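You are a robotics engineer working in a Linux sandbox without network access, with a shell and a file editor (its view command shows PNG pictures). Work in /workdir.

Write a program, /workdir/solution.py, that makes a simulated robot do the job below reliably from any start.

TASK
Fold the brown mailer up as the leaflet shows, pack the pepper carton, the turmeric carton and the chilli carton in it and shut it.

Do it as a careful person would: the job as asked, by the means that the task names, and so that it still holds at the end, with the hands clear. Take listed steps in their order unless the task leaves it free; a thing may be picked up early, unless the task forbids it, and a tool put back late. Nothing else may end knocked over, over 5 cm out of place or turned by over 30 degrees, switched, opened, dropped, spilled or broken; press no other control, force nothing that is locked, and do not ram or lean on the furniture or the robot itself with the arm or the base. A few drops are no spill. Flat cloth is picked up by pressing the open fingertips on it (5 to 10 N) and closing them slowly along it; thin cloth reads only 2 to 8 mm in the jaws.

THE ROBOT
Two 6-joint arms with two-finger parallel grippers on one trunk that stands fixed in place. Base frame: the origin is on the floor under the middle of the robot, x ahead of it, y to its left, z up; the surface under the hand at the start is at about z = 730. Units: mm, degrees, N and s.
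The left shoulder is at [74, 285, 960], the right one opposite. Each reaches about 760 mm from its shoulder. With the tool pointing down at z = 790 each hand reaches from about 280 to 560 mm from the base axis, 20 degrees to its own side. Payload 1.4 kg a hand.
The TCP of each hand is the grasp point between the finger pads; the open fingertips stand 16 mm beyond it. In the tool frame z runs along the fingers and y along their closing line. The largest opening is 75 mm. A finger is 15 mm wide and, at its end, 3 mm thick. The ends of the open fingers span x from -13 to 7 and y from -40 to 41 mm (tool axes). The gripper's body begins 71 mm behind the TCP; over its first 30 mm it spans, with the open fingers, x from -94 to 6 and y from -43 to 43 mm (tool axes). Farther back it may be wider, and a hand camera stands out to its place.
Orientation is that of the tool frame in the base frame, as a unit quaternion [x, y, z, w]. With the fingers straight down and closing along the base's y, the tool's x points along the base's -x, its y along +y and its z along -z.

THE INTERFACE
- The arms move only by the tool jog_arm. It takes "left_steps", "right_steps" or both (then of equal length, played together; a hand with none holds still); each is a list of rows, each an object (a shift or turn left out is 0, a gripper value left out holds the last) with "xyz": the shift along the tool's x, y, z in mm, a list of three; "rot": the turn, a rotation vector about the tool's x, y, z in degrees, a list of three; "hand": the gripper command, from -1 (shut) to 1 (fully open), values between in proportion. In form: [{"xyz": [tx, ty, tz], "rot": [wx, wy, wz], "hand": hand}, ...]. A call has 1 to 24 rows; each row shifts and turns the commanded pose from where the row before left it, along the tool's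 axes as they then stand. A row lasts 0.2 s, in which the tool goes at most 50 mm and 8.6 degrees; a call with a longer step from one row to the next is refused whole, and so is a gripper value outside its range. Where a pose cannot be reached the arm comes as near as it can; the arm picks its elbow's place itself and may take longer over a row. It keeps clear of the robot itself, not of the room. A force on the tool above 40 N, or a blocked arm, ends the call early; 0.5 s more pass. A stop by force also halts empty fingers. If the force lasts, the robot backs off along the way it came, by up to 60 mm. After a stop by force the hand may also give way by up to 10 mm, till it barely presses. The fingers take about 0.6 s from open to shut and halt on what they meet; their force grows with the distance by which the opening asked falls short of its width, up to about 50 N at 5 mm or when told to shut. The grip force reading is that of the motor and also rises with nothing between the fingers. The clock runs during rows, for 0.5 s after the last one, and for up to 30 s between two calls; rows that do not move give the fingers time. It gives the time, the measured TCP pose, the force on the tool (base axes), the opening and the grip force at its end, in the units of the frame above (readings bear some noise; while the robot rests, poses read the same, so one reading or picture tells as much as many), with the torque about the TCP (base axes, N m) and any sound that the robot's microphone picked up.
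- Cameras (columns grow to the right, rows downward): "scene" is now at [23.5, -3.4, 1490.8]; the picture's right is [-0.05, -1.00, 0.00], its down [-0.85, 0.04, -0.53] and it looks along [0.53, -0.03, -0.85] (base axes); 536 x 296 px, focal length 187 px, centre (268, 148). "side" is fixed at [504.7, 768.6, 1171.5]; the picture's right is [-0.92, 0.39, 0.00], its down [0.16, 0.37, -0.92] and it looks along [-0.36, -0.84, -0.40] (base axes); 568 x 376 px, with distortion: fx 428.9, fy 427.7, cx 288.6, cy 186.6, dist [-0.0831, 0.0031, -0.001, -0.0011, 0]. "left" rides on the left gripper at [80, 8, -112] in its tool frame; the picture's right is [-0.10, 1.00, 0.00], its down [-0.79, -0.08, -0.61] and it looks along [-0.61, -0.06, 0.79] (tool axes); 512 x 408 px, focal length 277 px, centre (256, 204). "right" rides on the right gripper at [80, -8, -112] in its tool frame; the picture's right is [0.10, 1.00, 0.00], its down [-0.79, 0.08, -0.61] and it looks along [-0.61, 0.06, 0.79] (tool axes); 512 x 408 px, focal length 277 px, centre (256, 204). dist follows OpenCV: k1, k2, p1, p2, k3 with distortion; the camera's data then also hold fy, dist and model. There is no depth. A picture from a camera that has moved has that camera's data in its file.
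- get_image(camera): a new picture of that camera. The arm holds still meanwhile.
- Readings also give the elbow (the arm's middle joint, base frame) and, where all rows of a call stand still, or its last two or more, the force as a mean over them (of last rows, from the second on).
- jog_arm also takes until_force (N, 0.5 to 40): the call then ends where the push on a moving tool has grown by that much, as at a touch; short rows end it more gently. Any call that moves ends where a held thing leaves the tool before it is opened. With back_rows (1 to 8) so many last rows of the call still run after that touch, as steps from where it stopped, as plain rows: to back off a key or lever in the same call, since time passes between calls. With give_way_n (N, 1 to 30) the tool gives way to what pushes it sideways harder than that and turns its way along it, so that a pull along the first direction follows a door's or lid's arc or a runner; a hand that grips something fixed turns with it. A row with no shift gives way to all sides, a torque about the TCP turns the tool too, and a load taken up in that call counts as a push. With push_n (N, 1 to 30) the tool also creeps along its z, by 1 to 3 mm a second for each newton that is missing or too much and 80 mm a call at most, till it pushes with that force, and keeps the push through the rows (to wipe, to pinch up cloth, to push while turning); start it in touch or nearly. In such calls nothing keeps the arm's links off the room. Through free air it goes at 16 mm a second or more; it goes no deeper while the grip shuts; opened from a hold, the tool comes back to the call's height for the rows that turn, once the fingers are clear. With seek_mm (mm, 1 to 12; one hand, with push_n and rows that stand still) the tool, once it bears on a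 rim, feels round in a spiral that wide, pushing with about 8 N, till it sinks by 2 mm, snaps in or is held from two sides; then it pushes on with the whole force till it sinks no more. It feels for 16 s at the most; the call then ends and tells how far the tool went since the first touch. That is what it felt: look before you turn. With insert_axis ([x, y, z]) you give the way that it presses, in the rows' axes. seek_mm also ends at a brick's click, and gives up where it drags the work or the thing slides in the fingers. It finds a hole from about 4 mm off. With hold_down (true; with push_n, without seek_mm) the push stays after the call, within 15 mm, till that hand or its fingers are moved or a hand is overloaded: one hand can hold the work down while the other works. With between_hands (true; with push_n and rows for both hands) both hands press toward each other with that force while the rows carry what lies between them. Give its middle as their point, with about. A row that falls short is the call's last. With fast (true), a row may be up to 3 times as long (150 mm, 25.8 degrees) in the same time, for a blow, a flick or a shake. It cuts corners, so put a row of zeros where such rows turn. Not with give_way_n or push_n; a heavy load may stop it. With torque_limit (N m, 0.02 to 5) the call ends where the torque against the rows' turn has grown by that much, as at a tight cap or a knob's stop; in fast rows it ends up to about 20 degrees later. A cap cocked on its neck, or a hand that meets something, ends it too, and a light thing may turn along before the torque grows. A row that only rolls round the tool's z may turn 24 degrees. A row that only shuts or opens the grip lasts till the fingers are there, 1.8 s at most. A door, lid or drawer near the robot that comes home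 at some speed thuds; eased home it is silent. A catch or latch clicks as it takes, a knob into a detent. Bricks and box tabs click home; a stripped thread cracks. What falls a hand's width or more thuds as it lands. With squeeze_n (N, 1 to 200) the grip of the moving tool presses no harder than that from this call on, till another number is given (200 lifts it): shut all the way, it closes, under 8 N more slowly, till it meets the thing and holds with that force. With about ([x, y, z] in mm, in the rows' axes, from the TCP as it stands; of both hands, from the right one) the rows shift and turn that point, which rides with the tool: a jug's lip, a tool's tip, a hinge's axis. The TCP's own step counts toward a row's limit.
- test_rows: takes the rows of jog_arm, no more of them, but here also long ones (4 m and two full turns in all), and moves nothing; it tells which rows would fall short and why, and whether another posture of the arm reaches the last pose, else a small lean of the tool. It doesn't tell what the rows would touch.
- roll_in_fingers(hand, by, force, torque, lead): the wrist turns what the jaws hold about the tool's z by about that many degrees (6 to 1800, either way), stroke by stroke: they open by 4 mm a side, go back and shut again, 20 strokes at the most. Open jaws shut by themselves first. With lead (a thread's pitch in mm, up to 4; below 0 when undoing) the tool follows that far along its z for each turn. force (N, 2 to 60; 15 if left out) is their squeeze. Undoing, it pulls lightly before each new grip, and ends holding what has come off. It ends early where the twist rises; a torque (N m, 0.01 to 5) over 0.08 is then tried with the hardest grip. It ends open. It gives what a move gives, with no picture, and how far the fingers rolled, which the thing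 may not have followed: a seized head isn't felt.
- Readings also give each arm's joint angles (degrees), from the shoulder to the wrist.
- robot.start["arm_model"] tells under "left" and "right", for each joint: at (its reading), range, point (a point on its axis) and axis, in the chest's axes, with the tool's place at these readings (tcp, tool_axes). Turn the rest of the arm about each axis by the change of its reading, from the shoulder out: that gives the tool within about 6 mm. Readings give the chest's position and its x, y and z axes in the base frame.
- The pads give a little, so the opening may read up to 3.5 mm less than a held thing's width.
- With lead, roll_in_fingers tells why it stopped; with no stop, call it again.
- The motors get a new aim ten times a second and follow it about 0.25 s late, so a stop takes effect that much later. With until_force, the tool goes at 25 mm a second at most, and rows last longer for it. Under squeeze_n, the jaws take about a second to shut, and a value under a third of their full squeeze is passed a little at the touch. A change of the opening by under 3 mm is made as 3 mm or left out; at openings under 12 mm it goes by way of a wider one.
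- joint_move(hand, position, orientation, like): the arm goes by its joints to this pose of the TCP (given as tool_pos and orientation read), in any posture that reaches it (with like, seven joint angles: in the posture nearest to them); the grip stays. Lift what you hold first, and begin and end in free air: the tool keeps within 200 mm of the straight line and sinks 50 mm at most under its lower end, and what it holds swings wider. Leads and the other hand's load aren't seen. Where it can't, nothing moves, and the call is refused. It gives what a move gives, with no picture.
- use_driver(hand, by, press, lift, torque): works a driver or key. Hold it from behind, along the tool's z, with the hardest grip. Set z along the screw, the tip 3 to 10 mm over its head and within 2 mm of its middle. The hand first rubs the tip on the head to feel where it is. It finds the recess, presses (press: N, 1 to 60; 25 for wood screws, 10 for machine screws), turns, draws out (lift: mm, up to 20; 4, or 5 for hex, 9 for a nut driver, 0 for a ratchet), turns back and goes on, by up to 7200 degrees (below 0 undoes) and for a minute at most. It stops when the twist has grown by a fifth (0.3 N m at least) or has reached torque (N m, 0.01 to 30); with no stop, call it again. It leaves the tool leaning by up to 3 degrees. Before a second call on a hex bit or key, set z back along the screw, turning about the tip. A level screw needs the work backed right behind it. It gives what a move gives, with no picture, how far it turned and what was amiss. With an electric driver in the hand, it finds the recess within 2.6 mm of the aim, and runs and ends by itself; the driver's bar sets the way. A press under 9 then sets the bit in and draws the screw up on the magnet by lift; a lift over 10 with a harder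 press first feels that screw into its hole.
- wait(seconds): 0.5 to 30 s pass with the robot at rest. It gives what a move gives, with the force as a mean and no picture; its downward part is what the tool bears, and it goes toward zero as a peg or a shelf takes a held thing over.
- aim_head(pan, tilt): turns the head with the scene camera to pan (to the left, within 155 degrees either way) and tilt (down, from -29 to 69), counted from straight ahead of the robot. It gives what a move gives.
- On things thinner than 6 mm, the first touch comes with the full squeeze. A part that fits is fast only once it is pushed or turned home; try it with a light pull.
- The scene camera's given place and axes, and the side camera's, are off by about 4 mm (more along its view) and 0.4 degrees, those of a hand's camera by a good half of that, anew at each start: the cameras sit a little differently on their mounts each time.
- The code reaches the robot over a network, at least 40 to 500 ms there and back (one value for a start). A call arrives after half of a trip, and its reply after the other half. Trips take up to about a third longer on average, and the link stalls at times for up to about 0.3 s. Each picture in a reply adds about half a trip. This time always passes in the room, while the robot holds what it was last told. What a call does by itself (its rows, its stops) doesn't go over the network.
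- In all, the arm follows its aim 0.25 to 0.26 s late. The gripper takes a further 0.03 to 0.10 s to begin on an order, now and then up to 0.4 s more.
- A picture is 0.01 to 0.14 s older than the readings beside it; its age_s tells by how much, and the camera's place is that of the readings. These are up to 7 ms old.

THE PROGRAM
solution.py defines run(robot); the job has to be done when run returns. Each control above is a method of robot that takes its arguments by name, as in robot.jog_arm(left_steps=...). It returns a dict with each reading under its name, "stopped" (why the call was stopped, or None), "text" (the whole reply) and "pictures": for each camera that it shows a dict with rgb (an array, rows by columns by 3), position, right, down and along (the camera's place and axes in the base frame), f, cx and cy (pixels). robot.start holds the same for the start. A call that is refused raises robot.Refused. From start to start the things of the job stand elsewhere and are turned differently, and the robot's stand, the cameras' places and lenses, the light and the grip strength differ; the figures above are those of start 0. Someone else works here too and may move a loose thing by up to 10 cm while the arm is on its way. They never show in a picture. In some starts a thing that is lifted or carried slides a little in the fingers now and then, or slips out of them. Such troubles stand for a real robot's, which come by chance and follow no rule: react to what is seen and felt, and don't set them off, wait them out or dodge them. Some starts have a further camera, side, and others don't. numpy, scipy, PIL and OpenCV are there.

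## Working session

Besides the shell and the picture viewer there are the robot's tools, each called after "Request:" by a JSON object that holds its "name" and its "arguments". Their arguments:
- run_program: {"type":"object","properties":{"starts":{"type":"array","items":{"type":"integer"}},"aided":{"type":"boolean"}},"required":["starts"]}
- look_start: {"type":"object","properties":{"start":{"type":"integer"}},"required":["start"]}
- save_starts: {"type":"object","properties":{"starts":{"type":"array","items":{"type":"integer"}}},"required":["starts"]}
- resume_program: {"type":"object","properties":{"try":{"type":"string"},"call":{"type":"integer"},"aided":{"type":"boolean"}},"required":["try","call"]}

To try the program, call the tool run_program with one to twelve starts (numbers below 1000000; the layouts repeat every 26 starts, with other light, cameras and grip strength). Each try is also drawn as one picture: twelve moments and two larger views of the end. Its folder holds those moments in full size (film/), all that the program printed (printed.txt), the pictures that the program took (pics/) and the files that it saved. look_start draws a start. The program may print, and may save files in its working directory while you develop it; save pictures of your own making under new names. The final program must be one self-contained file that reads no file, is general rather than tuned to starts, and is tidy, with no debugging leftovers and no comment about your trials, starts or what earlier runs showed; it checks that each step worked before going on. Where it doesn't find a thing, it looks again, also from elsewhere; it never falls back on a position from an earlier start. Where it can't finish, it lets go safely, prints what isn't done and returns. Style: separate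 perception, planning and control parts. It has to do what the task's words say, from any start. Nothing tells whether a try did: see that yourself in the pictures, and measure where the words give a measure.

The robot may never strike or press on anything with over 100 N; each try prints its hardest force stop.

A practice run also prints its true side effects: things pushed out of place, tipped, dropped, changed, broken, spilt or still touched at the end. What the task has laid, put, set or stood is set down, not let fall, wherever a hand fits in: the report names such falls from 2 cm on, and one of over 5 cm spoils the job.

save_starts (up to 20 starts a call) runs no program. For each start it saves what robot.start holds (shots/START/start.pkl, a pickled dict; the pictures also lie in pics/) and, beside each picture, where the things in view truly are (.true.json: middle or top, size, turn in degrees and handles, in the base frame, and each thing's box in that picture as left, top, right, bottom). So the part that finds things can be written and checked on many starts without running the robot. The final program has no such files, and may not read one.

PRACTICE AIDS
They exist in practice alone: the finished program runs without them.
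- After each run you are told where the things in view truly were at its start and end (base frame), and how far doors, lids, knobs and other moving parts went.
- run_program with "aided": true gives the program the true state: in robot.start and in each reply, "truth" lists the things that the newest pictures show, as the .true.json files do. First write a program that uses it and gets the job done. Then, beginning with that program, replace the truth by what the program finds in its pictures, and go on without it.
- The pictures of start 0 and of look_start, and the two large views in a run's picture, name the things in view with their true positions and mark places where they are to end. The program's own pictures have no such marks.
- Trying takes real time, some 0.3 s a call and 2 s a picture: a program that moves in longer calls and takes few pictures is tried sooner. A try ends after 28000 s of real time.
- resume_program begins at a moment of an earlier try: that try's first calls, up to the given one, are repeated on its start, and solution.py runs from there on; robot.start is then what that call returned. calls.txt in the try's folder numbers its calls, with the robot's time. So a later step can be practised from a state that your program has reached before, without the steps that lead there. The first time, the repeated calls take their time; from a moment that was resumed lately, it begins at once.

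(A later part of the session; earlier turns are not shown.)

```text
truly, parts that move: brown mailer left wall top turns from 90 (shut) to 0 (open) degrees: -0 at the start, -0.9 to 101.6 on the way, 91 at the end; brown mailer left inner wall turns from 90 (shut) to 0 (open) degrees: -0 at the start, -0 to 108.7 on the way, 88.2 at the end; brown mailer left outer wall turns from 90 (shut) to 0 (open) degrees: 0 at the start, -0.3 to 90.5 on the way, 89.5 at the end; brown mailer left back ear turns from 90 (shut) to 0 (open) degrees: 0 at the start, -40 to 172 on the way, 89.4 at the end; brown mailer left front ear turns from 90 (shut) to 0 (open) degrees: -0 at the start, -6.2 to 172 on the way, 89.4 at the end; brown mailer left lid wing turns from 90 (shut) to 0 (open) degrees: 0 at the start, -6.1 to 172 on the way, 91.4 at the end; brown mailer back wall turns from 90 (shut) to 0 (open) degrees: -0 at the start, -0 to 156 on the way, 91.5 at the end; brown mailer front wall turns from 90 (shut) to 0 (open) degrees: 0 at the start, 0 to 147 on the way, 89 at the end

start 1053: the program ran to its end; ended at 688 s after 349 calls; force stops 0; side effects: none; picture: runs/069_start1053/film.png
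truly, at the start (base frame, mm): brown mailer middle [401.0, -66.0, 741.0], turned -45.0 degrees; pepper carton middle [216.0, 7.0, 748.0], turned -156.0 degrees; brown mailer inside top [404.0, -63.0, 742.0], turned -45.0 degrees; turmeric carton middle [617.0, -248.0, 748.0], turned 51.0 degrees; chilli carton middle [595.0, -140.0, 748.0], turned 114.0 degrees; brown mailer left wall top middle [302.0, 33.0, 741.0], turned to -0.0 degrees (shut 90.0, open 0.0); brown mailer left inner wall middle [282.0, 53.0, 741.0], turned to -0.0 degrees (shut 90.0, open 0.0); brown mailer left outer wall middle [322.0, 13.0, 741.0], turned to 0.0 degrees (shut 90.0, open 0.0); brown mailer left back ear middle [378.0, 57.0, 741.0], turned to 0.0 degrees (shut 90.0, open 0.0); brown mailer left lid wing middle [434.0, 104.0, 741.0], turned to 0.0 degrees (shut 90.0, open 0.0); brown mailer left front ear middle [278.0, -43.0, 741.0], turned to -0.0 degrees (shut 90.0, open 0.0); brown mailer back wall middle [452.0, -15.0, 741.0], turned to -0.0 degrees (shut 90.0, open 0.0); sample parcel work board middle [449.0, -18.0, 735.0], turned -45.0 degrees; brown mailer lid middle [502.0, 35.0, 741.0], turned to -0.0 degrees (shut 90.0, open 0.0); brown mailer front wall middle [350.0, -116.0, 741.0], turned to 0.0 degrees (shut 90.0, open 0.0); brown mailer tuck flap middle [550.0, 83.0, 741.0], turned to -0.0 degrees (shut 90.0, open 0.0)
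truly, at the end (base frame, mm): brown mailer middle [383.0, -23.0, 741.0], turned -94.0 degrees; pepper carton middle [393.0, 14.0, 750.0], turned -97.0 degrees; brown mailer inside top [387.0, -23.0, 742.0], turned -94.0 degrees; turmeric carton middle [385.0, -26.0, 750.0], turned 84.0 degrees; chilli carton middle [384.0, -67.0, 750.0], turned 83.0 degrees; brown mailer right wall top middle [377.0, -106.0, 793.0], turned to 87.8 degrees (shut 90.0, open 0.0); brown mailer left wall top middle [388.0, 61.0, 793.0], turned to 90.6 degrees (shut 90.0, open 0.0); brown mailer right front ear middle [351.0, -105.0, 766.0], turned to 89.4 degrees (shut 90.0, open 0.0); brown mailer right lid wing middle [378.0, -96.0, 772.0], turned to 103.3 degrees (shut 90.0, open 0.0); brown mailer left front ear middle [362.0, 62.0, 766.0], turned to 89.4 degrees (shut 90.0, open 0.0); brown mailer right inner wall middle [378.0, -104.0, 768.0], turned to 91.4 degrees (shut 90.0, open 0.0); brown mailer right outer wall middle [377.0, -109.0, 767.0], turned to 89.5 degrees (shut 90.0, open 0.0); brown mailer left lid wing middle [388.0, 54.0, 772.0], turned to 92.4 degrees (shut 90.0, open 0.0); brown mailer lid middle [383.0, -23.0, 791.0], turned to 91.2 degrees (shut 90.0, open 0.0); brown mailer left inner wall middle [388.0, 58.0, 768.0], turned to 88.6 degrees (shut 90.0, open 0.0); brown mailer left outer wall middle [389.0, 63.0, 767.0], turned to 89.5 degrees (shut 90.0, open 0.0)
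truly, parts that move: brown mailer left wall top turns from 90 (shut) to 0 (open) degrees: -0 at the start, -1 to 100.6 on the way, 90.6 at the end; brown mailer left inner wall turns from 90 (shut) to 0 (open) degrees: -0 at the start, -0 to 108 on the way, 88.6 at the end; brown mailer left outer wall turns from 90 (shut) to 0 (open) degrees: 0 at the start, -0.2 to 90.5 on the way, 89.5 at the end; brown mailer left back ear turns from 90 (shut) to 0 (open) degrees: 0 at the start, -34.7 to 169.7 on the way, 89.4 at the end; brown mailer left lid wing turns from 90 (shut) to 0 (open) degrees: 0 at the start, -2.7 to 172 on the way, 92.4 at the end; brown mailer left front ear turns from 90 (shut) to 0 (open) degrees: -0 at the start, -0.1 to 172 on the way, 89.4 at the end; brown mailer back wall turns from 90 (shut) to 0 (open) degrees: -0 at the start, -0.1 to 154.7 on the way, 91.5 at the end; brown mailer lid turns from 90 (shut) to 0 (open) degrees: -0 at the start, -19 to 91.2 on the way, 91.2 at the end

start 1054: the program ran to its end; ended at 728 s after 343 calls; force stops 0; side effects: none; picture: runs/069_start1054/film.png
truly, at the start (base frame, mm): brown mailer middle [432.0, -94.0, 741.0], turned -18.0 degrees; pepper carton middle [230.0, 196.0, 748.0], turned 140.0 degrees; brown mailer inside top [433.0, -90.0, 742.0], turned -18.0 degrees; turmeric carton middle [706.0, -233.0, 748.0], turned 90.0 degrees; chilli carton middle [591.0, -336.0, 748.0], turned 142.0 degrees; brown mailer left lid wing middle [383.0, 72.0, 741.0], turned to 0.0 degrees (shut 90.0, open 0.0); brown mailer left back ear middle [355.0, 4.0, 741.0], turned to 0.0 degrees (shut 90.0, open 0.0); brown mailer front wall middle [410.0, -162.0, 741.0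], turned to 0.0 degrees (shut 90.0, open 0.0); brown mailer left inner wall middle [272.0, -43.0, 741.0], turned to -0.0 degrees (shut 90.0, open 0.0); brown mailer left wall top middle [298.0, -51.0, 741.0], turned to -0.0 degrees (shut 90.0, open 0.0); brown mailer left front ear middle [312.0, -130.0, 741.0], turned to -0.0 degrees (shut 90.0, open 0.0); brown mailer left outer wall middle [325.0, -60.0, 741.0], turned to 0.0 degrees (shut 90.0, open 0.0); sample parcel work board middle [438.0, -10.0, 735.0], turned -45.0 degrees; brown mailer lid middle [475.0, 42.0, 741.0], turned to -0.0 degrees (shut 90.0, open 0.0); brown mailer back wall middle [454.0, -25.0, 741.0], turned to -0.0 degrees (shut 90.0, open 0.0); brown mailer tuck flap middle [495.0, 107.0, 741.0], turned to -0.0 degrees (shut 90.0, open 0.0)
truly, at the end (base frame, mm): brown mailer middle [373.0, -23.0, 741.0], turned -92.0 degrees; pepper carton middle [383.0, 13.0, 750.0], turned 87.0 degrees; brown mailer inside top [377.0, -24.0, 742.0], turned -92.0 degrees; turmeric carton middle [382.0, -27.0, 750.0], turned 87.0 degrees; chilli carton middle [372.0, -67.0, 750.0], turned 87.0 degrees; brown mailer right wall top middle [371.0, -107.0, 793.0], turned to 89.7 degrees (shut 90.0, open 0.0); brown mailer left wall top middle [376.0, 60.0, 793.0], turned to 89.1 degrees (shut 90.0, open 0.0); brown mailer right front ear middle [344.0, -106.0, 766.0], turned to 89.4 degrees (shut 90.0, open 0.0); brown mailer left front ear middle [349.0, 61.0, 766.0], turned to 89.4 degrees (shut 90.0, open 0.0); brown mailer right lid wing middle [371.0, -96.0, 772.0], turned to 103.3 degrees (shut 90.0, open 0.0); brown mailer left lid wing middle [376.0, 53.0, 772.0], turned to 92.6 degrees (shut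 90.0, open 0.0); brown mailer right inner wall middle [371.0, -104.0, 768.0], turned to 89.5 degrees (shut 90.0, open 0.0); brown mailer right outer wall middle [371.0, -109.0, 767.0], turned to 89.5 degrees (shut 90.0, open 0.0); brown mailer left inner wall middle [376.0, 57.0, 768.0], turned to 90.1 degrees (shut 90.0, open 0.0); brown mailer left outer wall middle [376.0, 63.0, 767.0], turned to 89.5 degrees (shut 90.0, open 0.0); brown mailer lid middle [373.0, -23.0, 791.0], turned to 91.2 degrees (shut 90.0, open 0.0)
truly, parts that move: brown mailer left lid wing turns from 90 (shut) to 0 (open) degrees: 0 at the start, -10.7 to 172 on the way, 92.6 at the end; brown mailer left back ear turns from 90 (shut) to 0 (open) degrees: 0 at the start, -38.9 to 171.3 on the way, 89.4 at the end; brown mailer front wall turns from 90 (shut) to 0 (open) degrees: 0 at the start, 0 to 146.9 on the way, 89 at the end; brown mailer left inner wall turns from 90 (shut) to 0 (open) degrees: -0 at the start, -0 to 113.5 on the way, 90.1 at the end; brown mailer left wall top turns from 90 (shut) to 0 (open) degrees: -0 at the start, -1 to 103.4 on the way, 89.1 at the end; brown mailer left front ear turns from 90 (shut) to 0 (open) degrees: -0 at the start, -7.5 to 172 on the way, 89.4 at the end; brown mailer left outer wall turns from 90 (shut) to 0 (open) degrees: 0 at the start, -0.1 to 90.5 on the way, 89.5 at the end; brown mailer lid turns from 90 (shut) to 0 (open) degrees: -0 at the start, -17.7 to 91.2 on the way, 91.2 at the end
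While packing the pepper carton: left hand out of reach, approached as far as the arm can.

start 1055: the program ran to its end; ended at 611 s after 282 calls; force stops 0; side effects: none; picture: runs/069_start1055/film.png
truly, at the start (base frame, mm): brown mailer middle [366.0, -30.0, 741.0], turned -45.0 degrees; pepper carton middle [209.0, 223.0, 748.0], turned 76.0 degrees; brown mailer inside top [368.0, -28.0, 742.0], turned -45.0 degrees; turmeric carton middle [601.0, -270.0, 748.0], turned 161.0 degrees; chilli carton middle [641.0, -203.0, 748.0], turned -148.0 degrees; brown mailer right front ear middle [389.0, -153.0, 741.0], turned to -0.0 degrees (shut 90.0, open 0.0); brown mailer left back ear middle [342.0, 92.0, 741.0], turned to 0.0 degrees (shut 90.0, open 0.0); brown mailer left wall top middle [266.0, 69.0, 741.0], turned to -0.0 degrees (shut 90.0, open 0.0); brown mailer left inner wall middle [247.0, 88.0, 741.0], turned to -0.0 degrees (shut 90.0, open 0.0); brown mailer left outer wall middle [286.0, 49.0, 741.0], turned to 0.0 degrees (shut 90.0, open 0.0); brown mailer left lid wing middle [399.0, 139.0, 741.0], turned to 0.0 degrees (shut 90.0, open 0.0); brown mailer right wall top middle [465.0, -130.0, 741.0], turned to -0.0 degrees (shut 90.0, open 0.0); brown mailer right inner wall middle [484.0, -149.0, 741.0], turned to -0.0 degrees (shut 90.0, open 0.0); brown mailer right outer wall middle [445.0, -110.0, 741.0], turned to 0.0 degrees (shut 90.0, open 0.0); brown mailer front wall middle [315.0, -81.0, 741.0], turned to 0.0 degrees (shut 90.0, open 0.0); brown mailer back wall middle [417.0, 21.0, 741.0], turned to -0.0 degrees (shut 90.0, open 0.0)
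truly, at the end (base frame, mm): brown mailer middle [378.0, -20.0, 741.0], turned -87.0 degrees; pepper carton middle [231.0, 224.0, 748.0], turned 76.0 degrees; brown mailer inside top [382.0, -19.0, 742.0], turned -87.0 degrees; turmeric carton middle [601.0, -270.0, 748.0], turned 161.0 degrees; chilli carton middle [641.0, -203.0, 748.0], turned -148.0 degrees; brown mailer left lid wing middle [423.0, 79.0, 839.0], turned to -0.8 degrees (shut 90.0, open 0.0); brown mailer right lid wing middle [429.0, -113.0, 839.0], turned to 12.3 degrees (shut 90.0, open 0.0); brown mailer tuck flap middle [433.0, -17.0, 905.0], turned to -0.0 degrees (shut 90.0, open 0.0); brown mailer left wall top middle [374.0, 64.0, 793.0], turned to 87.9 degrees (shut 90.0, open 0.0); brown mailer right wall top middle [382.0, -103.0, 793.0], turned to 86.8 degrees (shut 90.0, open 0.0); brown mailer lid middle [428.0, -17.0, 838.0], turned to -3.3 degrees (shut 90.0, open 0.0); brown mailer left front ear middle [347.0, 63.0, 765.0], turned to 89.4 degrees (shut 90.0, open 0.0); brown mailer right front ear middle [356.0, -104.0, 765.0], turned to 89.4 degrees (shut 90.0, open 0.0); brown mailer left inner wall middle [374.0, 61.0, 768.0], turned to 91.3 degrees (shut 90.0, open 0.0); brown mailer left outer wall middle [374.0, 66.0, 767.0], turned to 89.5 degrees (shut 90.0, open 0.0); brown mailer right inner wall middle [382.0, -100.0, 768.0], turned to 92.4 degrees (shut 90.0, open 0.0)
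truly, parts that move: brown mailer right front ear turns from 90 (shut) to 0 (open) degrees: -0 at the start, -18.9 to 172 on the way, 89.4 at the end; brown mailer left back ear turns from 90 (shut) to 0 (open) degrees: 0 at the start, -47.2 to 172 on the way, 89.4 at the end; brown mailer left wall top turns from 90 (shut) to 0 (open) degrees: -0 at the start, -0.9 to 100.5 on the way, 87.9 at the end; brown mailer left inner wall turns from 90 (shut) to 0 (open) degrees: -0 at the start, -0 to 109.6 on the way, 91.3 at the end; brown mailer left outer wall turns from 90 (shut) to 0 (open) degrees: 0 at the start, -0.1 to 90.5 on the way, 89.5 at the end; brown mailer left lid wing turns from 90 (shut) to 0 (open) degrees: 0 at the start, -6.3 to 0.2 on the way, -0.8 at the end; brown mailer right wall top turns from 90 (shut) to 0 (open) degrees: -0 at the start, -0 to 97.6 on the way, 86.8 at the end; brown mailer right inner wall turns from 90 (shut) to 0 (open) degrees: -0 at the start, -0 to 117.3 on the way, 92.4 at the end
While packing the pepper carton: left hand out of reach, approached as far as the arm can.
While packing the pepper carton: left hand out of reach, approached as far as the arm can.
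While packing the pepper carton: left hand out of reach, approached as far as the arm can.
While packing the pepper carton: left hand out of reach, approached as far as the arm can.
While packing the pepper carton: left hand out of reach, approached as far as the arm can.
Stopped: packing the pepper carton did not work.
Not done: packing the pepper carton, packing the turmeric carton, packing the chilli carton, pushing the cartons together, shutting the lid.

start 1056: the program ran to its end; ended at 571 s after 313 calls; force stops 0; side effects: none; picture: runs/069_start1056/film.png
truly, at the start (base frame, mm): brown mailer middle [401.0, 5.0, 741.0], turned -45.0 degrees; pepper carton middle [242.0, 271.0, 748.0], turned 150.0 degrees; brown mailer inside top [404.0, 8.0, 742.0], turned -45.0 degrees; turmeric carton middle [604.0, -281.0, 748.0], turned -44.0 degrees; chilli carton middle [632.0, -90.0, 748.0], turned -102.0 degrees; brown mailer left inner wall middle [282.0, 124.0, 741.0], turned to -0.0 degrees (shut 90.0, open 0.0); brown mailer left wall top middle [302.0, 104.0, 741.0], turned to -0.0 degrees (shut 90.0, open 0.0); brown mailer left front ear middle [278.0, 28.0, 741.0], turned to -0.0 degrees (shut 90.0, open 0.0); brown mailer left outer wall middle [322.0, 84.0, 741.0], turned to 0.0 degrees (shut 90.0, open 0.0); brown mailer left back ear middle [378.0, 128.0, 741.0], turned to 0.0 degrees (shut 90.0, open 0.0); brown mailer front wall middle [350.0, -46.0, 741.0], turned to 0.0 degrees (shut 90.0, open 0.0); brown mailer back wall middle [452.0, 56.0, 741.0], turned to -0.0 degrees (shut 90.0, open 0.0); brown mailer left lid wing middle [434.0, 175.0, 741.0], turned to 0.0 degrees (shut 90.0, open 0.0); sample parcel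 work board middle [449.0, 53.0, 735.0], turned -45.0 degrees; brown mailer lid middle [502.0, 106.0, 741.0], turned to -0.0 degrees (shut 90.0, open 0.0); brown mailer right front ear middle [424.0, -117.0, 741.0], turned to -0.0 degrees (shut 90.0, open 0.0)
truly, at the end (base frame, mm): brown mailer middle [380.0, 1.0, 741.0], turned -92.0 degrees; pepper carton middle [389.0, 41.0, 750.0], turned 87.0 degrees; brown mailer inside top [384.0, 1.0, 742.0], turned -92.0 degrees; turmeric carton middle [387.0, 1.0, 750.0], turned -93.0 degrees; chilli carton middle [385.0, -40.0, 750.0], turned -93.0 degrees; brown mailer left wall top middle [384.0, 85.0, 793.0], turned to 90.4 degrees (shut 90.0, open 0.0); brown mailer right wall top middle [377.0, -83.0, 793.0], turned to 89.9 degrees (shut 90.0, open 0.0); brown mailer left front ear middle [357.0, 86.0, 766.0], turned to 89.4 degrees (shut 90.0, open 0.0); brown mailer left lid wing middle [383.0, 77.0, 772.0], turned to 93.0 degrees (shut 90.0, open 0.0); brown mailer right front ear middle [350.0, -81.0, 766.0], turned to 89.4 degrees (shut 90.0, open 0.0); brown mailer right lid wing middle [377.0, -72.0, 772.0], turned to 103.3 degrees (shut 90.0, open 0.0); brown mailer left inner wall middle [383.0, 82.0, 768.0], turned to 88.8 degrees (shut 90.0, open 0.0); brown mailer left outer wall middle [384.0, 87.0, 767.0], turned to 89.5 degrees (shut 90.0, open 0.0); brown mailer right inner wall middle [377.0, -80.0, 768.0], turned to 89.3 degrees (shut 90.0, open 0.0); brown mailer right outer wall middle [377.0, -85.0, 767.0], turned to 89.5 degrees (shut 90.0, open 0.0); brown mailer lid middle [380.0, 1.0, 791.0], turned to 91.2 degrees (shut 90.0, open 0.0)
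truly, parts that move: brown mailer left inner wall turns from 90 (shut) to 0 (open) degrees: -0 at the start, -0 to 111.7 on the way, 88.8 at the end; brown mailer left wall top turns from 90 (shut) to 0 (open) degrees: -0 at the start, -1 to 103.4 on the way, 90.4 at the end; brown mailer left front ear turns from 90 (shut) to 0 (open) degrees: -0 at the start, -4.3 to 172 on the way, 89.4 at the end; brown mailer left outer wall turns from 90 (shut) to 0 (open) degrees: 0 at the start, -0.1 to 90.5 on the way, 89.5 at the end; brown mailer left back ear turns from 90 (shut) to 0 (open) degrees: 0 at the start, -41.4 to 172 on the way, 89.4 at the end; brown mailer front wall turns from 90 (shut) to 0 (open) degrees: 0 at the start, 0 to 146.5 on the way, 89 at the end; brown mailer back wall turns from 90 (shut) to 0 (open) degrees: -0 at the start, -0 to 156.4 on the way, 91.4 at the end; brown mailer left lid wing turns from 90 (shut) to 0 (open) degrees: 0 at the start, -7.9 to 172 on the way, 93 at the end

start 1057: the program ran to its end; ended at 780 s after 340 calls; force stops 0; side effects: none; picture: runs/069_start1057/film.png
truly, at the start (base frame, mm): brown mailer middle [348.0, -14.0, 741.0], turned -45.0 degrees; pepper carton middle [234.0, 255.0, 748.0], turned 75.0 degrees; brown mailer inside top [351.0, -11.0, 742.0], turned -45.0 degrees; turmeric carton middle [630.0, -144.0, 748.0], turned 52.0 degrees; chilli carton middle [526.0, -233.0, 748.0], turned 124.0 degrees; brown mailer left lid wing middle [381.0, 156.0, 741.0], turned to 0.0 degrees (shut 90.0, open 0.0); brown mailer right front ear middle [372.0, -136.0, 741.0], turned to -0.0 degrees (shut 90.0, open 0.0); brown mailer left back ear middle [324.0, 109.0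, 741.0], turned to 0.0 degrees (shut 90.0, open 0.0); sample parcel work board middle [365.0, 63.0, 735.0], turned -45.0 degrees; brown mailer right outer wall middle [428.0, -92.0, 741.0], turned to 0.0 degrees (shut 90.0, open 0.0); brown mailer lid middle [449.0, 88.0, 741.0], turned to -0.0 degrees (shut 90.0, open 0.0); brown mailer right wall top middle [448.0, -112.0, 741.0], turned to -0.0 degrees (shut 90.0, open 0.0); brown mailer front wall middle [298.0, -65.0, 741.0], turned to 0.0 degrees (shut 90.0, open 0.0); brown mailer right inner wall middle [467.0, -132.0, 741.0], turned to -0.0 degrees (shut 90.0, open 0.0); brown mailer back wall middle [399.0, 38.0, 741.0], turned to -0.0 degrees (shut 90.0, open 0.0); brown mailer left outer wall middle [268.0, 65.0, 741.0], turned to 0.0 degrees (shut 90.0, open 0.0)
truly, at the end (base frame, mm): brown mailer middle [381.0, -29.0, 741.0], turned -92.0 degrees; pepper carton middle [390.0, 11.0, 750.0], turned 87.0 degrees; brown mailer inside top [385.0, -29.0, 742.0], turned -92.0 degrees; turmeric carton middle [390.0, -29.0, 750.0], turned 86.0 degrees; chilli carton middle [389.0, -70.0, 750.0], turned 86.0 degrees; brown mailer right wall top middle [379.0, -113.0, 793.0], turned to 86.1 degrees (shut 90.0, open 0.0); brown mailer left wall top middle [384.0, 55.0, 793.0], turned to 89.9 degrees (shut 90.0, open 0.0); brown mailer right front ear middle [352.0, -112.0, 766.0], turned to 89.4 degrees (shut 90.0, open 0.0); brown mailer left front ear middle [357.0, 55.0, 766.0], turned to 89.4 degrees (shut 90.0, open 0.0); brown mailer right lid wing middle [379.0, -102.0, 773.0], turned to 103.3 degrees (shut 90.0, open 0.0); brown mailer left lid wing middle [383.0, 47.0, 772.0], turned to 93.0 degrees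 (shut 90.0, open 0.0); brown mailer right inner wall middle [379.0, -110.0, 768.0], turned to 93.1 degrees (shut 90.0, open 0.0); brown mailer right outer wall middle [378.0, -115.0, 767.0], turned to 89.5 degrees (shut 90.0, open 0.0); brown mailer left inner wall middle [384.0, 52.0, 768.0], turned to 89.3 degrees (shut 90.0, open 0.0); brown mailer left outer wall middle [384.0, 57.0, 767.0], turned to 89.5 degrees (shut 90.0, open 0.0); brown mailer lid middle [381.0, -29.0, 791.0], turned to 91.1 degrees (shut 90.0, open 0.0)
truly, parts that move: brown mailer left lid wing turns from 90 (shut) to 0 (open) degrees: 0 at the start, -7.1 to 172 on the way, 93 at the end; brown mailer right front ear turns from 90 (shut) to 0 (open) degrees: -0 at the start, -14.9 to 172 on the way, 89.4 at the end; brown mailer left back ear turns from 90 (shut) to 0 (open) degrees: 0 at the start, -39.3 to 172 on the way, 89.4 at the end; brown mailer right outer wall turns from 90 (shut) to 0 (open) degrees: 0 at the start, 0 to 90.5 on the way, 89.5 at the end; brown mailer lid turns from 90 (shut) to 0 (open) degrees: -0 at the start, -17.9 to 91.3 on the way, 91.1 at the end; brown mailer right wall top turns from 90 (shut) to 0 (open) degrees: -0 at the start, -0 to 98.1 on the way, 86.1 at the end; brown mailer front wall turns from 90 (shut) to 0 (open) degrees: 0 at the start, 0 to 146.2 on the way, 89.1 at the end; brown mailer right inner wall turns from 90 (shut) to 0 (open) degrees: -0 at the start, -0 to 115.5 on the way, 93.1 at the end

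start 1058: the program ran to its end; ended at 690 s after 357 calls; force stops 0; side effects: none; picture: runs/069_start1058/film.png
truly, at the start (base frame, mm): brown mailer middle [499.0, -104.0, 741.0], turned -47.0 degrees; pepper carton middle [331.0, 228.0, 748.0], turned -5.0 degrees; brown mailer inside top [502.0, -101.0, 742.0], turned -47.0 degrees; turmeric carton middle [676.0, -260.0, 748.0], turned -31.0 degrees; chilli carton middle [768.0, -223.0, 748.0], turned 61.0 degrees; brown mailer left inner wall middle [385.0, 20.0, 741.0], turned to -0.0 degrees (shut 90.0, open 0.0); brown mailer front wall middle [446.0, -152.0, 741.0], turned to 0.0 degrees (shut 90.0, open 0.0); brown mailer left wall top middle [404.0, 0.0, 741.0], turned to -0.0 degrees (shut 90.0, open 0.0); brown mailer left front ear middle [377.0, -75.0, 741.0], turned to -0.0 degrees (shut 90.0, open 0.0); brown mailer left outer wall middle [423.0, -21.0, 741.0], turned to 0.0 degrees (shut 90.0, open 0.0); brown mailer right front ear middle [517.0, -227.0, 741.0], turned to -0.0 degrees (shut 90.0, open 0.0); brown mailer left back ear middle [481.0, 20.0, 741.0], turned to 0.0 degrees (shut 90.0, open 0.0); sample parcel work board middle [487.0, 8.0, 735.0], turned -45.0 degrees; brown mailer right outer wall middle [574.0, -186.0, 741.0], turned to 0.0 degrees (shut 90.0, open 0.0); brown mailer right wall top middle [594.0, -207.0, 741.0], turned to -0.0 degrees (shut 90.0, open 0.0); brown mailer left lid wing middle [539.0, 65.0, 741.0], turned to 0.0 degrees (shut 90.0, open 0.0)
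truly, at the end (base frame, mm): brown mailer middle [393.0, -1.0, 741.0], turned -92.0 degrees; pepper carton middle [403.0, 38.0, 750.0], turned -95.0 degrees; brown mailer inside top [397.0, -2.0, 742.0], turned -92.0 degrees; turmeric carton middle [405.0, -1.0, 750.0], turned -96.0 degrees; chilli carton middle [394.0, -42.0, 750.0], turned 80.0 degrees; brown mailer left wall top middle [396.0, 82.0, 793.0], turned to 79.6 degrees (shut 90.0, open 0.0); brown mailer right front ear middle [363.0, -84.0, 766.0], turned to 89.8 degrees (shut 90.0, open 0.0); brown mailer right lid wing middle [390.0, -75.0, 772.0], turned to 103.3 degrees (shut 90.0, open 0.0); brown mailer left front ear middle [369.0, 83.0, 766.0], turned to 89.4 degrees (shut 90.0, open 0.0); brown mailer left lid wing middle [396.0, 75.0, 772.0], turned to 91.8 degrees (shut 90.0, open 0.0); brown mailer left inner wall middle [396.0, 79.0, 769.0], turned to 99.5 degrees (shut 90.0, open 0.0); brown mailer lid middle [393.0, -1.0, 791.0], turned to 91.1 degrees (shut 90.0, open 0.0); brown mailer left outer wall middle [396.0, 84.0, 767.0], turned to 89.5 degrees (shut 90.0, open 0.0); brown mailer right back ear middle [416.0, -92.0, 765.0], turned to 70.9 degrees (shut 90.0, open 0.0); brown mailer front wall middle [347.0, 0.0, 767.0], turned to 88.9 degrees (shut 90.0, open 0.0); brown mailer tuck flap middle [349.0, 0.0, 766.0], turned to 88.4 degrees (shut 90.0, open 0.0)
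truly, parts that move: brown mailer left inner wall turns from 90 (shut) to 0 (open) degrees: -0 at the start, -0 to 117.3 on the way, 99.5 at the end; brown mailer front wall turns from 90 (shut) to 0 (open) degrees: 0 at the start, 0 to 145.9 on the way, 88.9 at the end; brown mailer left wall top turns from 90 (shut) to 0 (open) degrees: -0 at the start, -0.8 to 87.7 on the way, 79.6 at the end; brown mailer left front ear turns from 90 (shut) to 0 (open) degrees: -0 at the start, -4.6 to 172 on the way, 89.4 at the end; brown mailer left outer wall turns from 90 (shut) to 0 (open) degrees: 0 at the start, -0.1 to 90.5 on the way, 89.5 at the end; brown mailer right front ear turns from 90 (shut) to 0 (open) degrees: -0 at the start, -14.5 to 172 on the way, 89.8 at the end; brown mailer left back ear turns from 90 (shut) to 0 (open) degrees: 0 at the start, -37.2 to 172 on the way, 89.4 at the end; brown mailer right outer wall turns from 90 (shut) to 0 (open) degrees: 0 at the start, 0 to 1.7 on the way, 0.8 at the end

start 1059: the program ran to its end; ended at 473 s after 291 calls; force stops 0; side effects: parcel pepper broken; picture: runs/069_start1059/film.png
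truly, at the start (base frame, mm): brown mailer middle [401.0, -66.0, 741.0], turned -45.0 degrees; pepper carton middle [339.0, 158.0, 748.0], turned 103.0 degrees; brown mailer inside top [404.0, -63.0, 742.0], turned -45.0 degrees; turmeric carton middle [580.0, -308.0, 748.0], turned 59.0 degrees; chilli carton middle [676.0, -245.0, 748.0], turned -128.0 degrees; brown mailer left inner wall middle [282.0, 53.0, 741.0], turned to -0.0 degrees (shut 90.0, open 0.0); brown mailer left wall top middle [302.0, 33.0, 741.0], turned to -0.0 degrees (shut 90.0, open 0.0); brown mailer left back ear middle [378.0, 57.0, 741.0], turned to 0.0 degrees (shut 90.0, open 0.0); brown mailer left outer wall middle [322.0, 13.0, 741.0], turned to 0.0 degrees (shut 90.0, open 0.0); brown mailer right front ear middle [424.0, -188.0, 741.0], turned to -0.0 degrees (shut 90.0, open 0.0); brown mailer front wall middle [350.0, -116.0, 741.0], turned to 0.0 degrees (shut 90.0, open 0.0); brown mailer left lid wing middle [434.0, 104.0, 741.0], turned to 0.0 degrees (shut 90.0, open 0.0); brown mailer left front ear middle [278.0, -43.0, 741.0], turned to -0.0 degrees (shut 90.0, open 0.0); brown mailer right outer wall middle [480.0, -145.0, 741.0], turned to 0.0 degrees (shut 90.0, open 0.0); brown mailer back wall middle [452.0, -15.0, 741.0], turned to -0.0 degrees (shut 90.0, open 0.0); sample parcel work board middle [449.0, -18.0, 735.0], turned -45.0 degrees
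truly, at the end (base frame, mm): brown mailer middle [385.0, -25.0, 741.0], turned -86.0 degrees; pepper carton middle [375.0, 275.0, 748.0], turned 123.0 degrees; brown mailer inside top [389.0, -24.0, 742.0], turned -86.0 degrees; turmeric carton middle [580.0, -308.0, 748.0], turned 59.0 degrees; chilli carton middle [676.0, -245.0, 748.0], turned -128.0 degrees; brown mailer left lid wing middle [428.0, 75.0, 839.0], turned to -0.8 degrees (shut 90.0, open 0.0); brown mailer tuck flap middle [438.0, -21.0, 905.0], turned to -0.1 degrees (shut 90.0, open 0.0); brown mailer right lid wing middle [436.0, -117.0, 839.0], turned to 12.4 degrees (shut 90.0, open 0.0); brown mailer left wall top middle [379.0, 59.0, 793.0], turned to 88.4 degrees (shut 90.0, open 0.0); brown mailer right wall top middle [390.0, -108.0, 793.0], turned to 88.1 degrees (shut 90.0, open 0.0); brown mailer lid middle [434.0, -21.0, 838.0], turned to -2.9 degrees (shut 90.0, open 0.0); brown mailer left front ear middle [353.0, 57.0, 765.0], turned to 89.4 degrees (shut 90.0, open 0.0); brown mailer right front ear middle [364.0, -110.0, 765.0], turned to 89.4 degrees (shut 90.0, open 0.0); brown mailer left outer wall middle [379.0, 61.0, 767.0], turned to 89.5 degrees (shut 90.0, open 0.0); brown mailer left inner wall middle [380.0, 56.0, 768.0], turned to 90.8 degrees (shut 90.0, open 0.0); brown mailer right inner wall middle [390.0, -105.0, 768.0], turned to 91.1 degrees (shut 90.0, open 0.0)
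truly, parts that move: brown mailer left inner wall turns from 90 (shut) to 0 (open) degrees: -0 at the start, -0 to 105.4 on the way, 90.8 at the end; brown mailer left wall top turns from 90 (shut) to 0 (open) degrees: -0 at the start, -1 to 100.6 on the way, 88.4 at the end; brown mailer left back ear turns from 90 (shut) to 0 (open) degrees: 0 at the start, -38.9 to 172 on the way, 89.4 at the end; brown mailer left outer wall turns from 90 (shut) to 0 (open) degrees: 0 at the start, -0.1 to 90.5 on the way, 89.5 at the end; brown mailer right front ear turns from 90 (shut) to 0 (open) degrees: -0 at the start, -17.9 to 172 on the way, 89.4 at the end; brown mailer front wall turns from 90 (shut) to 0 (open) degrees: 0 at the start, 0 to 147.2 on the way, 89.6 at the end; brown mailer left lid wing turns from 90 (shut) to 0 (open) degrees: 0 at the start, -7.9 to 0.1 on the way, -0.8 at the end; brown mailer left front ear turns from 90 (shut) to 0 (open) degrees: -0 at the start, -5.8 to 172 on the way, 89.4 at the end
While packing the pepper carton: stopped in row 4 (left hand): the held thing left the tool; the commanded pose is now the measured one.
While packing the pepper carton: the pepper carton is not between the fingers.
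While packing the pepper carton: the pepper carton is not between the fingers.
While packing the pepper carton: the pepper carton is not between the fingers.
While packing the pepper carton: the pepper carton is not between the fingers.
Stopped: packing the pepper carton did not work.
Not done: packing the pepper carton, packing the turmeric carton, packing the chilli carton, pushing the cartons together, shutting the lid.
```

```bash
cd /workdir; cmp solution.py old/solution_069.py && echo same; wc -l solution.py; ls runs | tail -12; cat runs/069_start1058/printed.txt | tail -20
```

```text
same
2440 solution.py
068_start10
068_start15
069_start1050
069_start1051
069_start1052
069_start1053
069_start1054
069_start1055
069_start1056
069_start1057
069_start1058
069_start1059
```

View /workdir/runs/069_start1058/film.png

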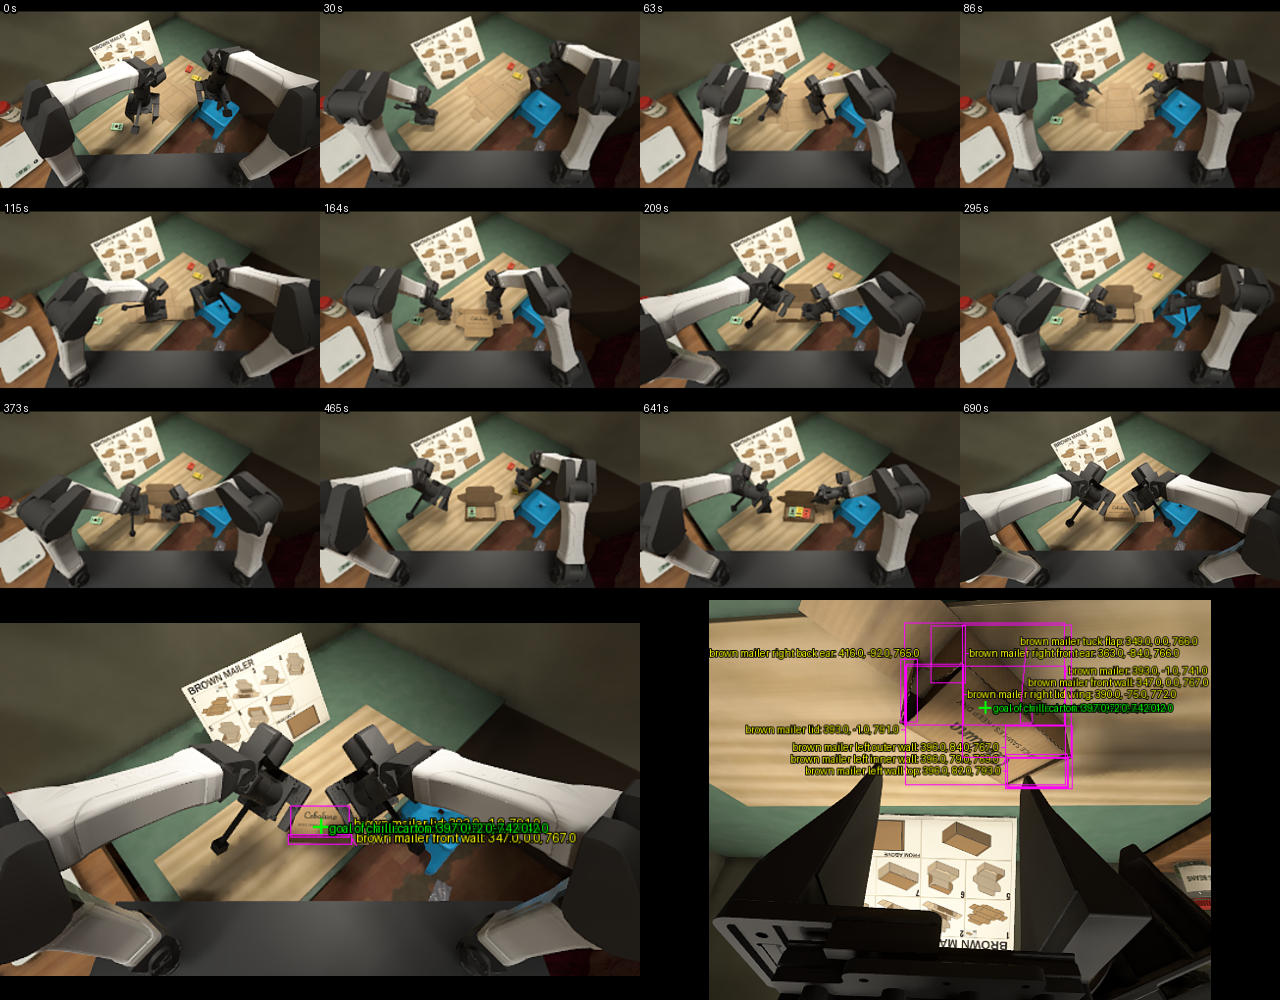

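```bash
cd /workdir; ls src; grep -n "def \|^class " solution.py | sed -n 1,260p | cut -c1-110 | tr '\n' ';' | cut -c1-9000
```

```text
arms.py
blank.py
cartons.py
drive.py
job.py
kin.py
main.py
pic.py
route.py
solid.py
stage.py
strokes.py
track.py
world.py
x_dev.py
26:def unit(v):;31:def rot(axis, deg):;35:def rotvec(R):;39:def from_rotvec(w):;43:def pose(R=np.eye(3), p=(0, 0, 0)):;50:def inv(T):;54:def apply(T, pts):;58:def turn_about(point, axis, deg):;63:def nudge(point, change):;69:def wrap(deg):;73:def level(x, y, yaw, z):;77:def heading(T):;81:def climb(score, start, steps, rounds=3):;96:class Kinematics:;100:    def __init__(self, model, chest):;120:    def frames(self, q):;128:    def fk(self, q):;131:    def ik(self, T):;151:    def torques(self, q, point, force):;156:    def margin(self, q):;163:def mirrored(points):;167:def symmetric(half):;171:def make_panels():;197:def panel_frames(angles):;205:def make_labels():;215:def panel_at(points):;221:def block(x, y, z, radius=0.0):;227:def capsule(a, b, radius):;234:class Solids:;237:    def __init__(self, frames, halves, radii):;246:    def placed(self, frames):;251:    def distances(self, points):;257:    def beads(self):;263:class ArmShape:;267:    def __init__(self, kin, side, load=()):;284:    def solids(self, q, opening, mount):;296:class Trouble(Exception):;300:class NoWay(Trouble):;304:class Slip(Trouble):;308:class Failure(Exception):;313:class Aim:;321:    def pose(self):;324:    def moved(self, shift):;327:    def backed(self, way):;330:    def sunk(self, depth):;333:    def pushing(self, force):;336:    def opened(self, opening):;339:    def towards(self, goal, t):;345:class Arm:;350:    def __init__(self, side, start):;362:    def carry(self, *load):;366:    def set_errors(self, errors):;373:    def recalibrate(self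, errors):;380:    def swing(self, q):;383:    def offsets(self, q):;386:    def read(self, reply):;392:    def forget(self):;397:    def rest_at(self, q, opening):;401:    def joints(self):;404:    def pose_at(self, q):;407:    def where(self, tip=None):;411:    def bears_down(self):;414:    def solve(self, aim):;421:    def margin(self, aim):;424:    def nearest(self, aim):;432:    def solids(self, q, opening):;436:def panel_points(step=9.0):;460:class World:;464:    def __init__(self):;469:    def note_carton(self, name, place=None):;480:    def board_margin(self, points):;484:    def headroom(self, points):;489:    def before_leaflet(self, points):;494:    def card(self, frame=None):;499:    def obstacles(self, but=None, frame=None):;505:    def lid_slope(self):;508:    def locked(self, side):;512:    def free_to_roll(self, side):;517:    def loose_flaps(self):;523:class Hand:;526:    def __init__(self, frame, side, lean=(0, 0), camera=-45.0, tip=TIP, opening=0.0):;530:    def __call__(self, u, v, z, force=(0, 0, 0), **changes):;551:def blur(image, sigma):;555:class Picture:;558:    def __init__(self, shot, arm=None):;569:    def follow_arm(self, wobble):;574:    def project(self, points):;580:    def on_plane(self, pixels, z):;585:    def sample(image, pixels):;589:    def edge_maps(self):;600:    def hide(self, solids):;612:class TopView:;617:    def __init__(self, picture, z):;625:    def match(self, images, patterns, yaws):;640:    def grid(self, reach):;644:    def find_board(self):;654:    def find_blank(self, world):;675:def lineage(name):;679:class Edges:;684:    def __init__(self):;697:    def pieces(self, outline, longest):;708:def covered(points, eye, frames, exempt=lambda panel: False):;719:class Sighting:;723:    def __init__(self, picture, mailer, board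, angles, reach, wanted=True):;758:    def respond(self, profile, known):;770:    def peaks(self):;777:    def support(self):;782:def twists(T):;788:def hinge_twist(T, point, axis):;793:def joined(sightings, part):;798:class Tracker:;810:    def __init__(self, arms, world):;816:    def loosened(self, cov, shift, turn, folds):;822:    def loosen(self, shift=0.0, turn=0.0, **folds):;826:    def settle(self, **folds):;833:    def doubts(self, cov):;836:    def knows_arms(self, closely=False):;840:    def wobble(self, picture):;844:    def gather(self):;852:    def adopt(self, x):;860:    def place_cameras(self, x):;867:    def sight(self, x, reach, wanted=True):;874:    def slopes(self, seen):;893:    def search(self, x, cov, wanted):;908:        def scores(z, width):;923:    def scan(self, x, crease, unsure):;930:        def score(angle):;937:    def hunt(self, pictures):;955:    def fingertips(self, picture):;975:    def refine(self, prior, x, cov, wanted=True):;993:    def fit(self, start, doubt):;1011:    def update(self, pictures, far=False, or_else=None):;1036:class CartonFinder:;1040:    def __init__(self, picture, world):;1051:    def blob(self, name):;1065:    def outlines(self, x, size):;1071:    def cover(hull, pixels):;1077:    def find(self, name, size=CARTON):;1102:class Eyes:;1105:    def __init__(self, robot, arms, world):;1109:    def picture(self, side=None):;1119:    def find_blank(self, scene):;1128:    def find_mailer(self, scene):;1133:    def find_cartons(self, pictures, names=CartonFinder.COLOURS, doubt=np.inf):;1142:    def find_on_edge(self, picture, name):;1154:class Router:;1158:    def __init__(self, arms, world):;1161:    def clearance(self, solids, things, other):;1167:    def steps(self, arm, stations):;1179:    def straightened(arm, first, last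):;1184:    def candidates(self, arm, goal):;1201:    def way(self, side, goal, other_aim):;1225:    def together(self, paths):;1234:    def plan(self, goals):;1253:def turn_between(first, last):;1259:def way_between(first, last, count):;1265:def off_platform(frame):;1273:class Stager:;1288:    def __init__(self, arms, world):;1291:    def room(self, side, aim, things=np.zeros((0, 3))):;1305:    def gap(self, aims):;1311:    def best_place(self, insets):;1317:    def cramped(self):;1321:    def off_leaflet(self, frame, points):;1325:    def edge_place(self):;1332:    def work_place(self):;1340:    def miss(self, goal):;1345:    def taken_ground(self, goal):;1351:    def in_the_way(self, goal):;1355:    def nearer_hand(self, name):;1358:    def free_runs(self, name, spots):;1367:    def free_spot(self, side, name, ground=None):;1376:    def facing(self, side, point):;1382:    def hovering(aim):;1385:    def fingertip(self, side, hand, spot, leans, things):;1397:    def carton_pull(self, side, name, goal, pulls=PULLS):;1419:    def carton_topple(self, side, name):;1428:    def carton_hold(self, side, frame, lean, opening):;1431:    def carton_grip(self, side, name):;1442:    def held_carton(self, lean):;1446:    def carton_place(self, side, lean, nudge=0.0):;1452:        def hold(u, lift):;1459:    def carton_shove(self, side):;1464:    def drag(self, goal):;1478:    def drag_options(self, frames):;1490:    def drag_room(self, ways, things):;1498:    def viewpoint(self, side, frame, spot, lean, camera, distance):;1502:    def aside(self, side):;1506:    def at_rest(self, side):;1513:class Key:;1519:def polar(hand, hinge, out):;1523:    def at(radius, angle, push=0.0, **style):;1529:class Strokes:;1535:    def __init__(self, world):;1538:    def faces_away(self):;1541:    def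 hand(self, side, **style):;1545:    def press(self, side, u, v, lean, camera):;1549:    def slide(way, pressing, friction):;1554:    def flap_press(self, side):;1558:    def wall_grip(self, side, u, lean, frame=None):;1563:    def tipped(self, aim, side, angle):;1568:    def front_wall(self):;1577:    def behind_back(self, radius, angle, push, lean, back, lid=0):;1581:    def under_lid(self, u, v, z, lean=(54, -4), back=0, lid=0, wing=0):;1584:    def lid_lift(self):;1591:    def back_rise(self):;1595:    def back_wall(self):;1604:    def ear(self, side, wall):;1620:    def side_wall(self, side):;1624:        def key(outer, over, lean, opening=0.0):;1635:    def over_wall(self, side):;1640:    def wall_clamp(self, side, tilt, opening=0, force=(0, 0, 0)):;1647:    def row_finger(self, side, u, z, opening=44, push=0, lean=0):;1651:    def row_squeeze(self, side, z):;1657:    def lid_frame(self, slope, back=None):;1662:    def lid_hand(self, side, slope):;1665:    def lid_grip(self, side, slope, opening=0.0):;1669:    def lid_prop(self, side, upright):;1674:        def key(slope, gap):;1681:    def lid_release(self, side, slope):;1687:    def wing(self, side, slope):;1691:        def key(angle, radius, opening):;1700:    def tuck(self, side, slope, tuck, opening, lean=0, push=0.0):;1707:    def lid_top(self, side, slope, opening, lean, force):;1718:class Driver:;1722:    def __init__(self, robot):;1727:    def note(self, reply):;1732:    def sounds(self):;1737:    def move(self, ways, speed=60.0, rest=0):;1757:    def rows_between(a, b, speed):;1761:    def play(self, paths, rest=0):;1785:    def haste(self, step, before, after):;1792:    def split(arm, D, parts, opening, last_opening):;1802:    def wait(self, seconds):;1806:class Worker:;1815:    def __init__(self, robot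):;1822:    def reach(self, goals):;1836:    def stroke(self, side, keys, speed=60.0, rest=0):;1851:    def bear_down(self, ways):;1859:    def press(self, side, aim, others=None):;1864:    def shift(self, side, shifts, through=()):;1869:    de
```

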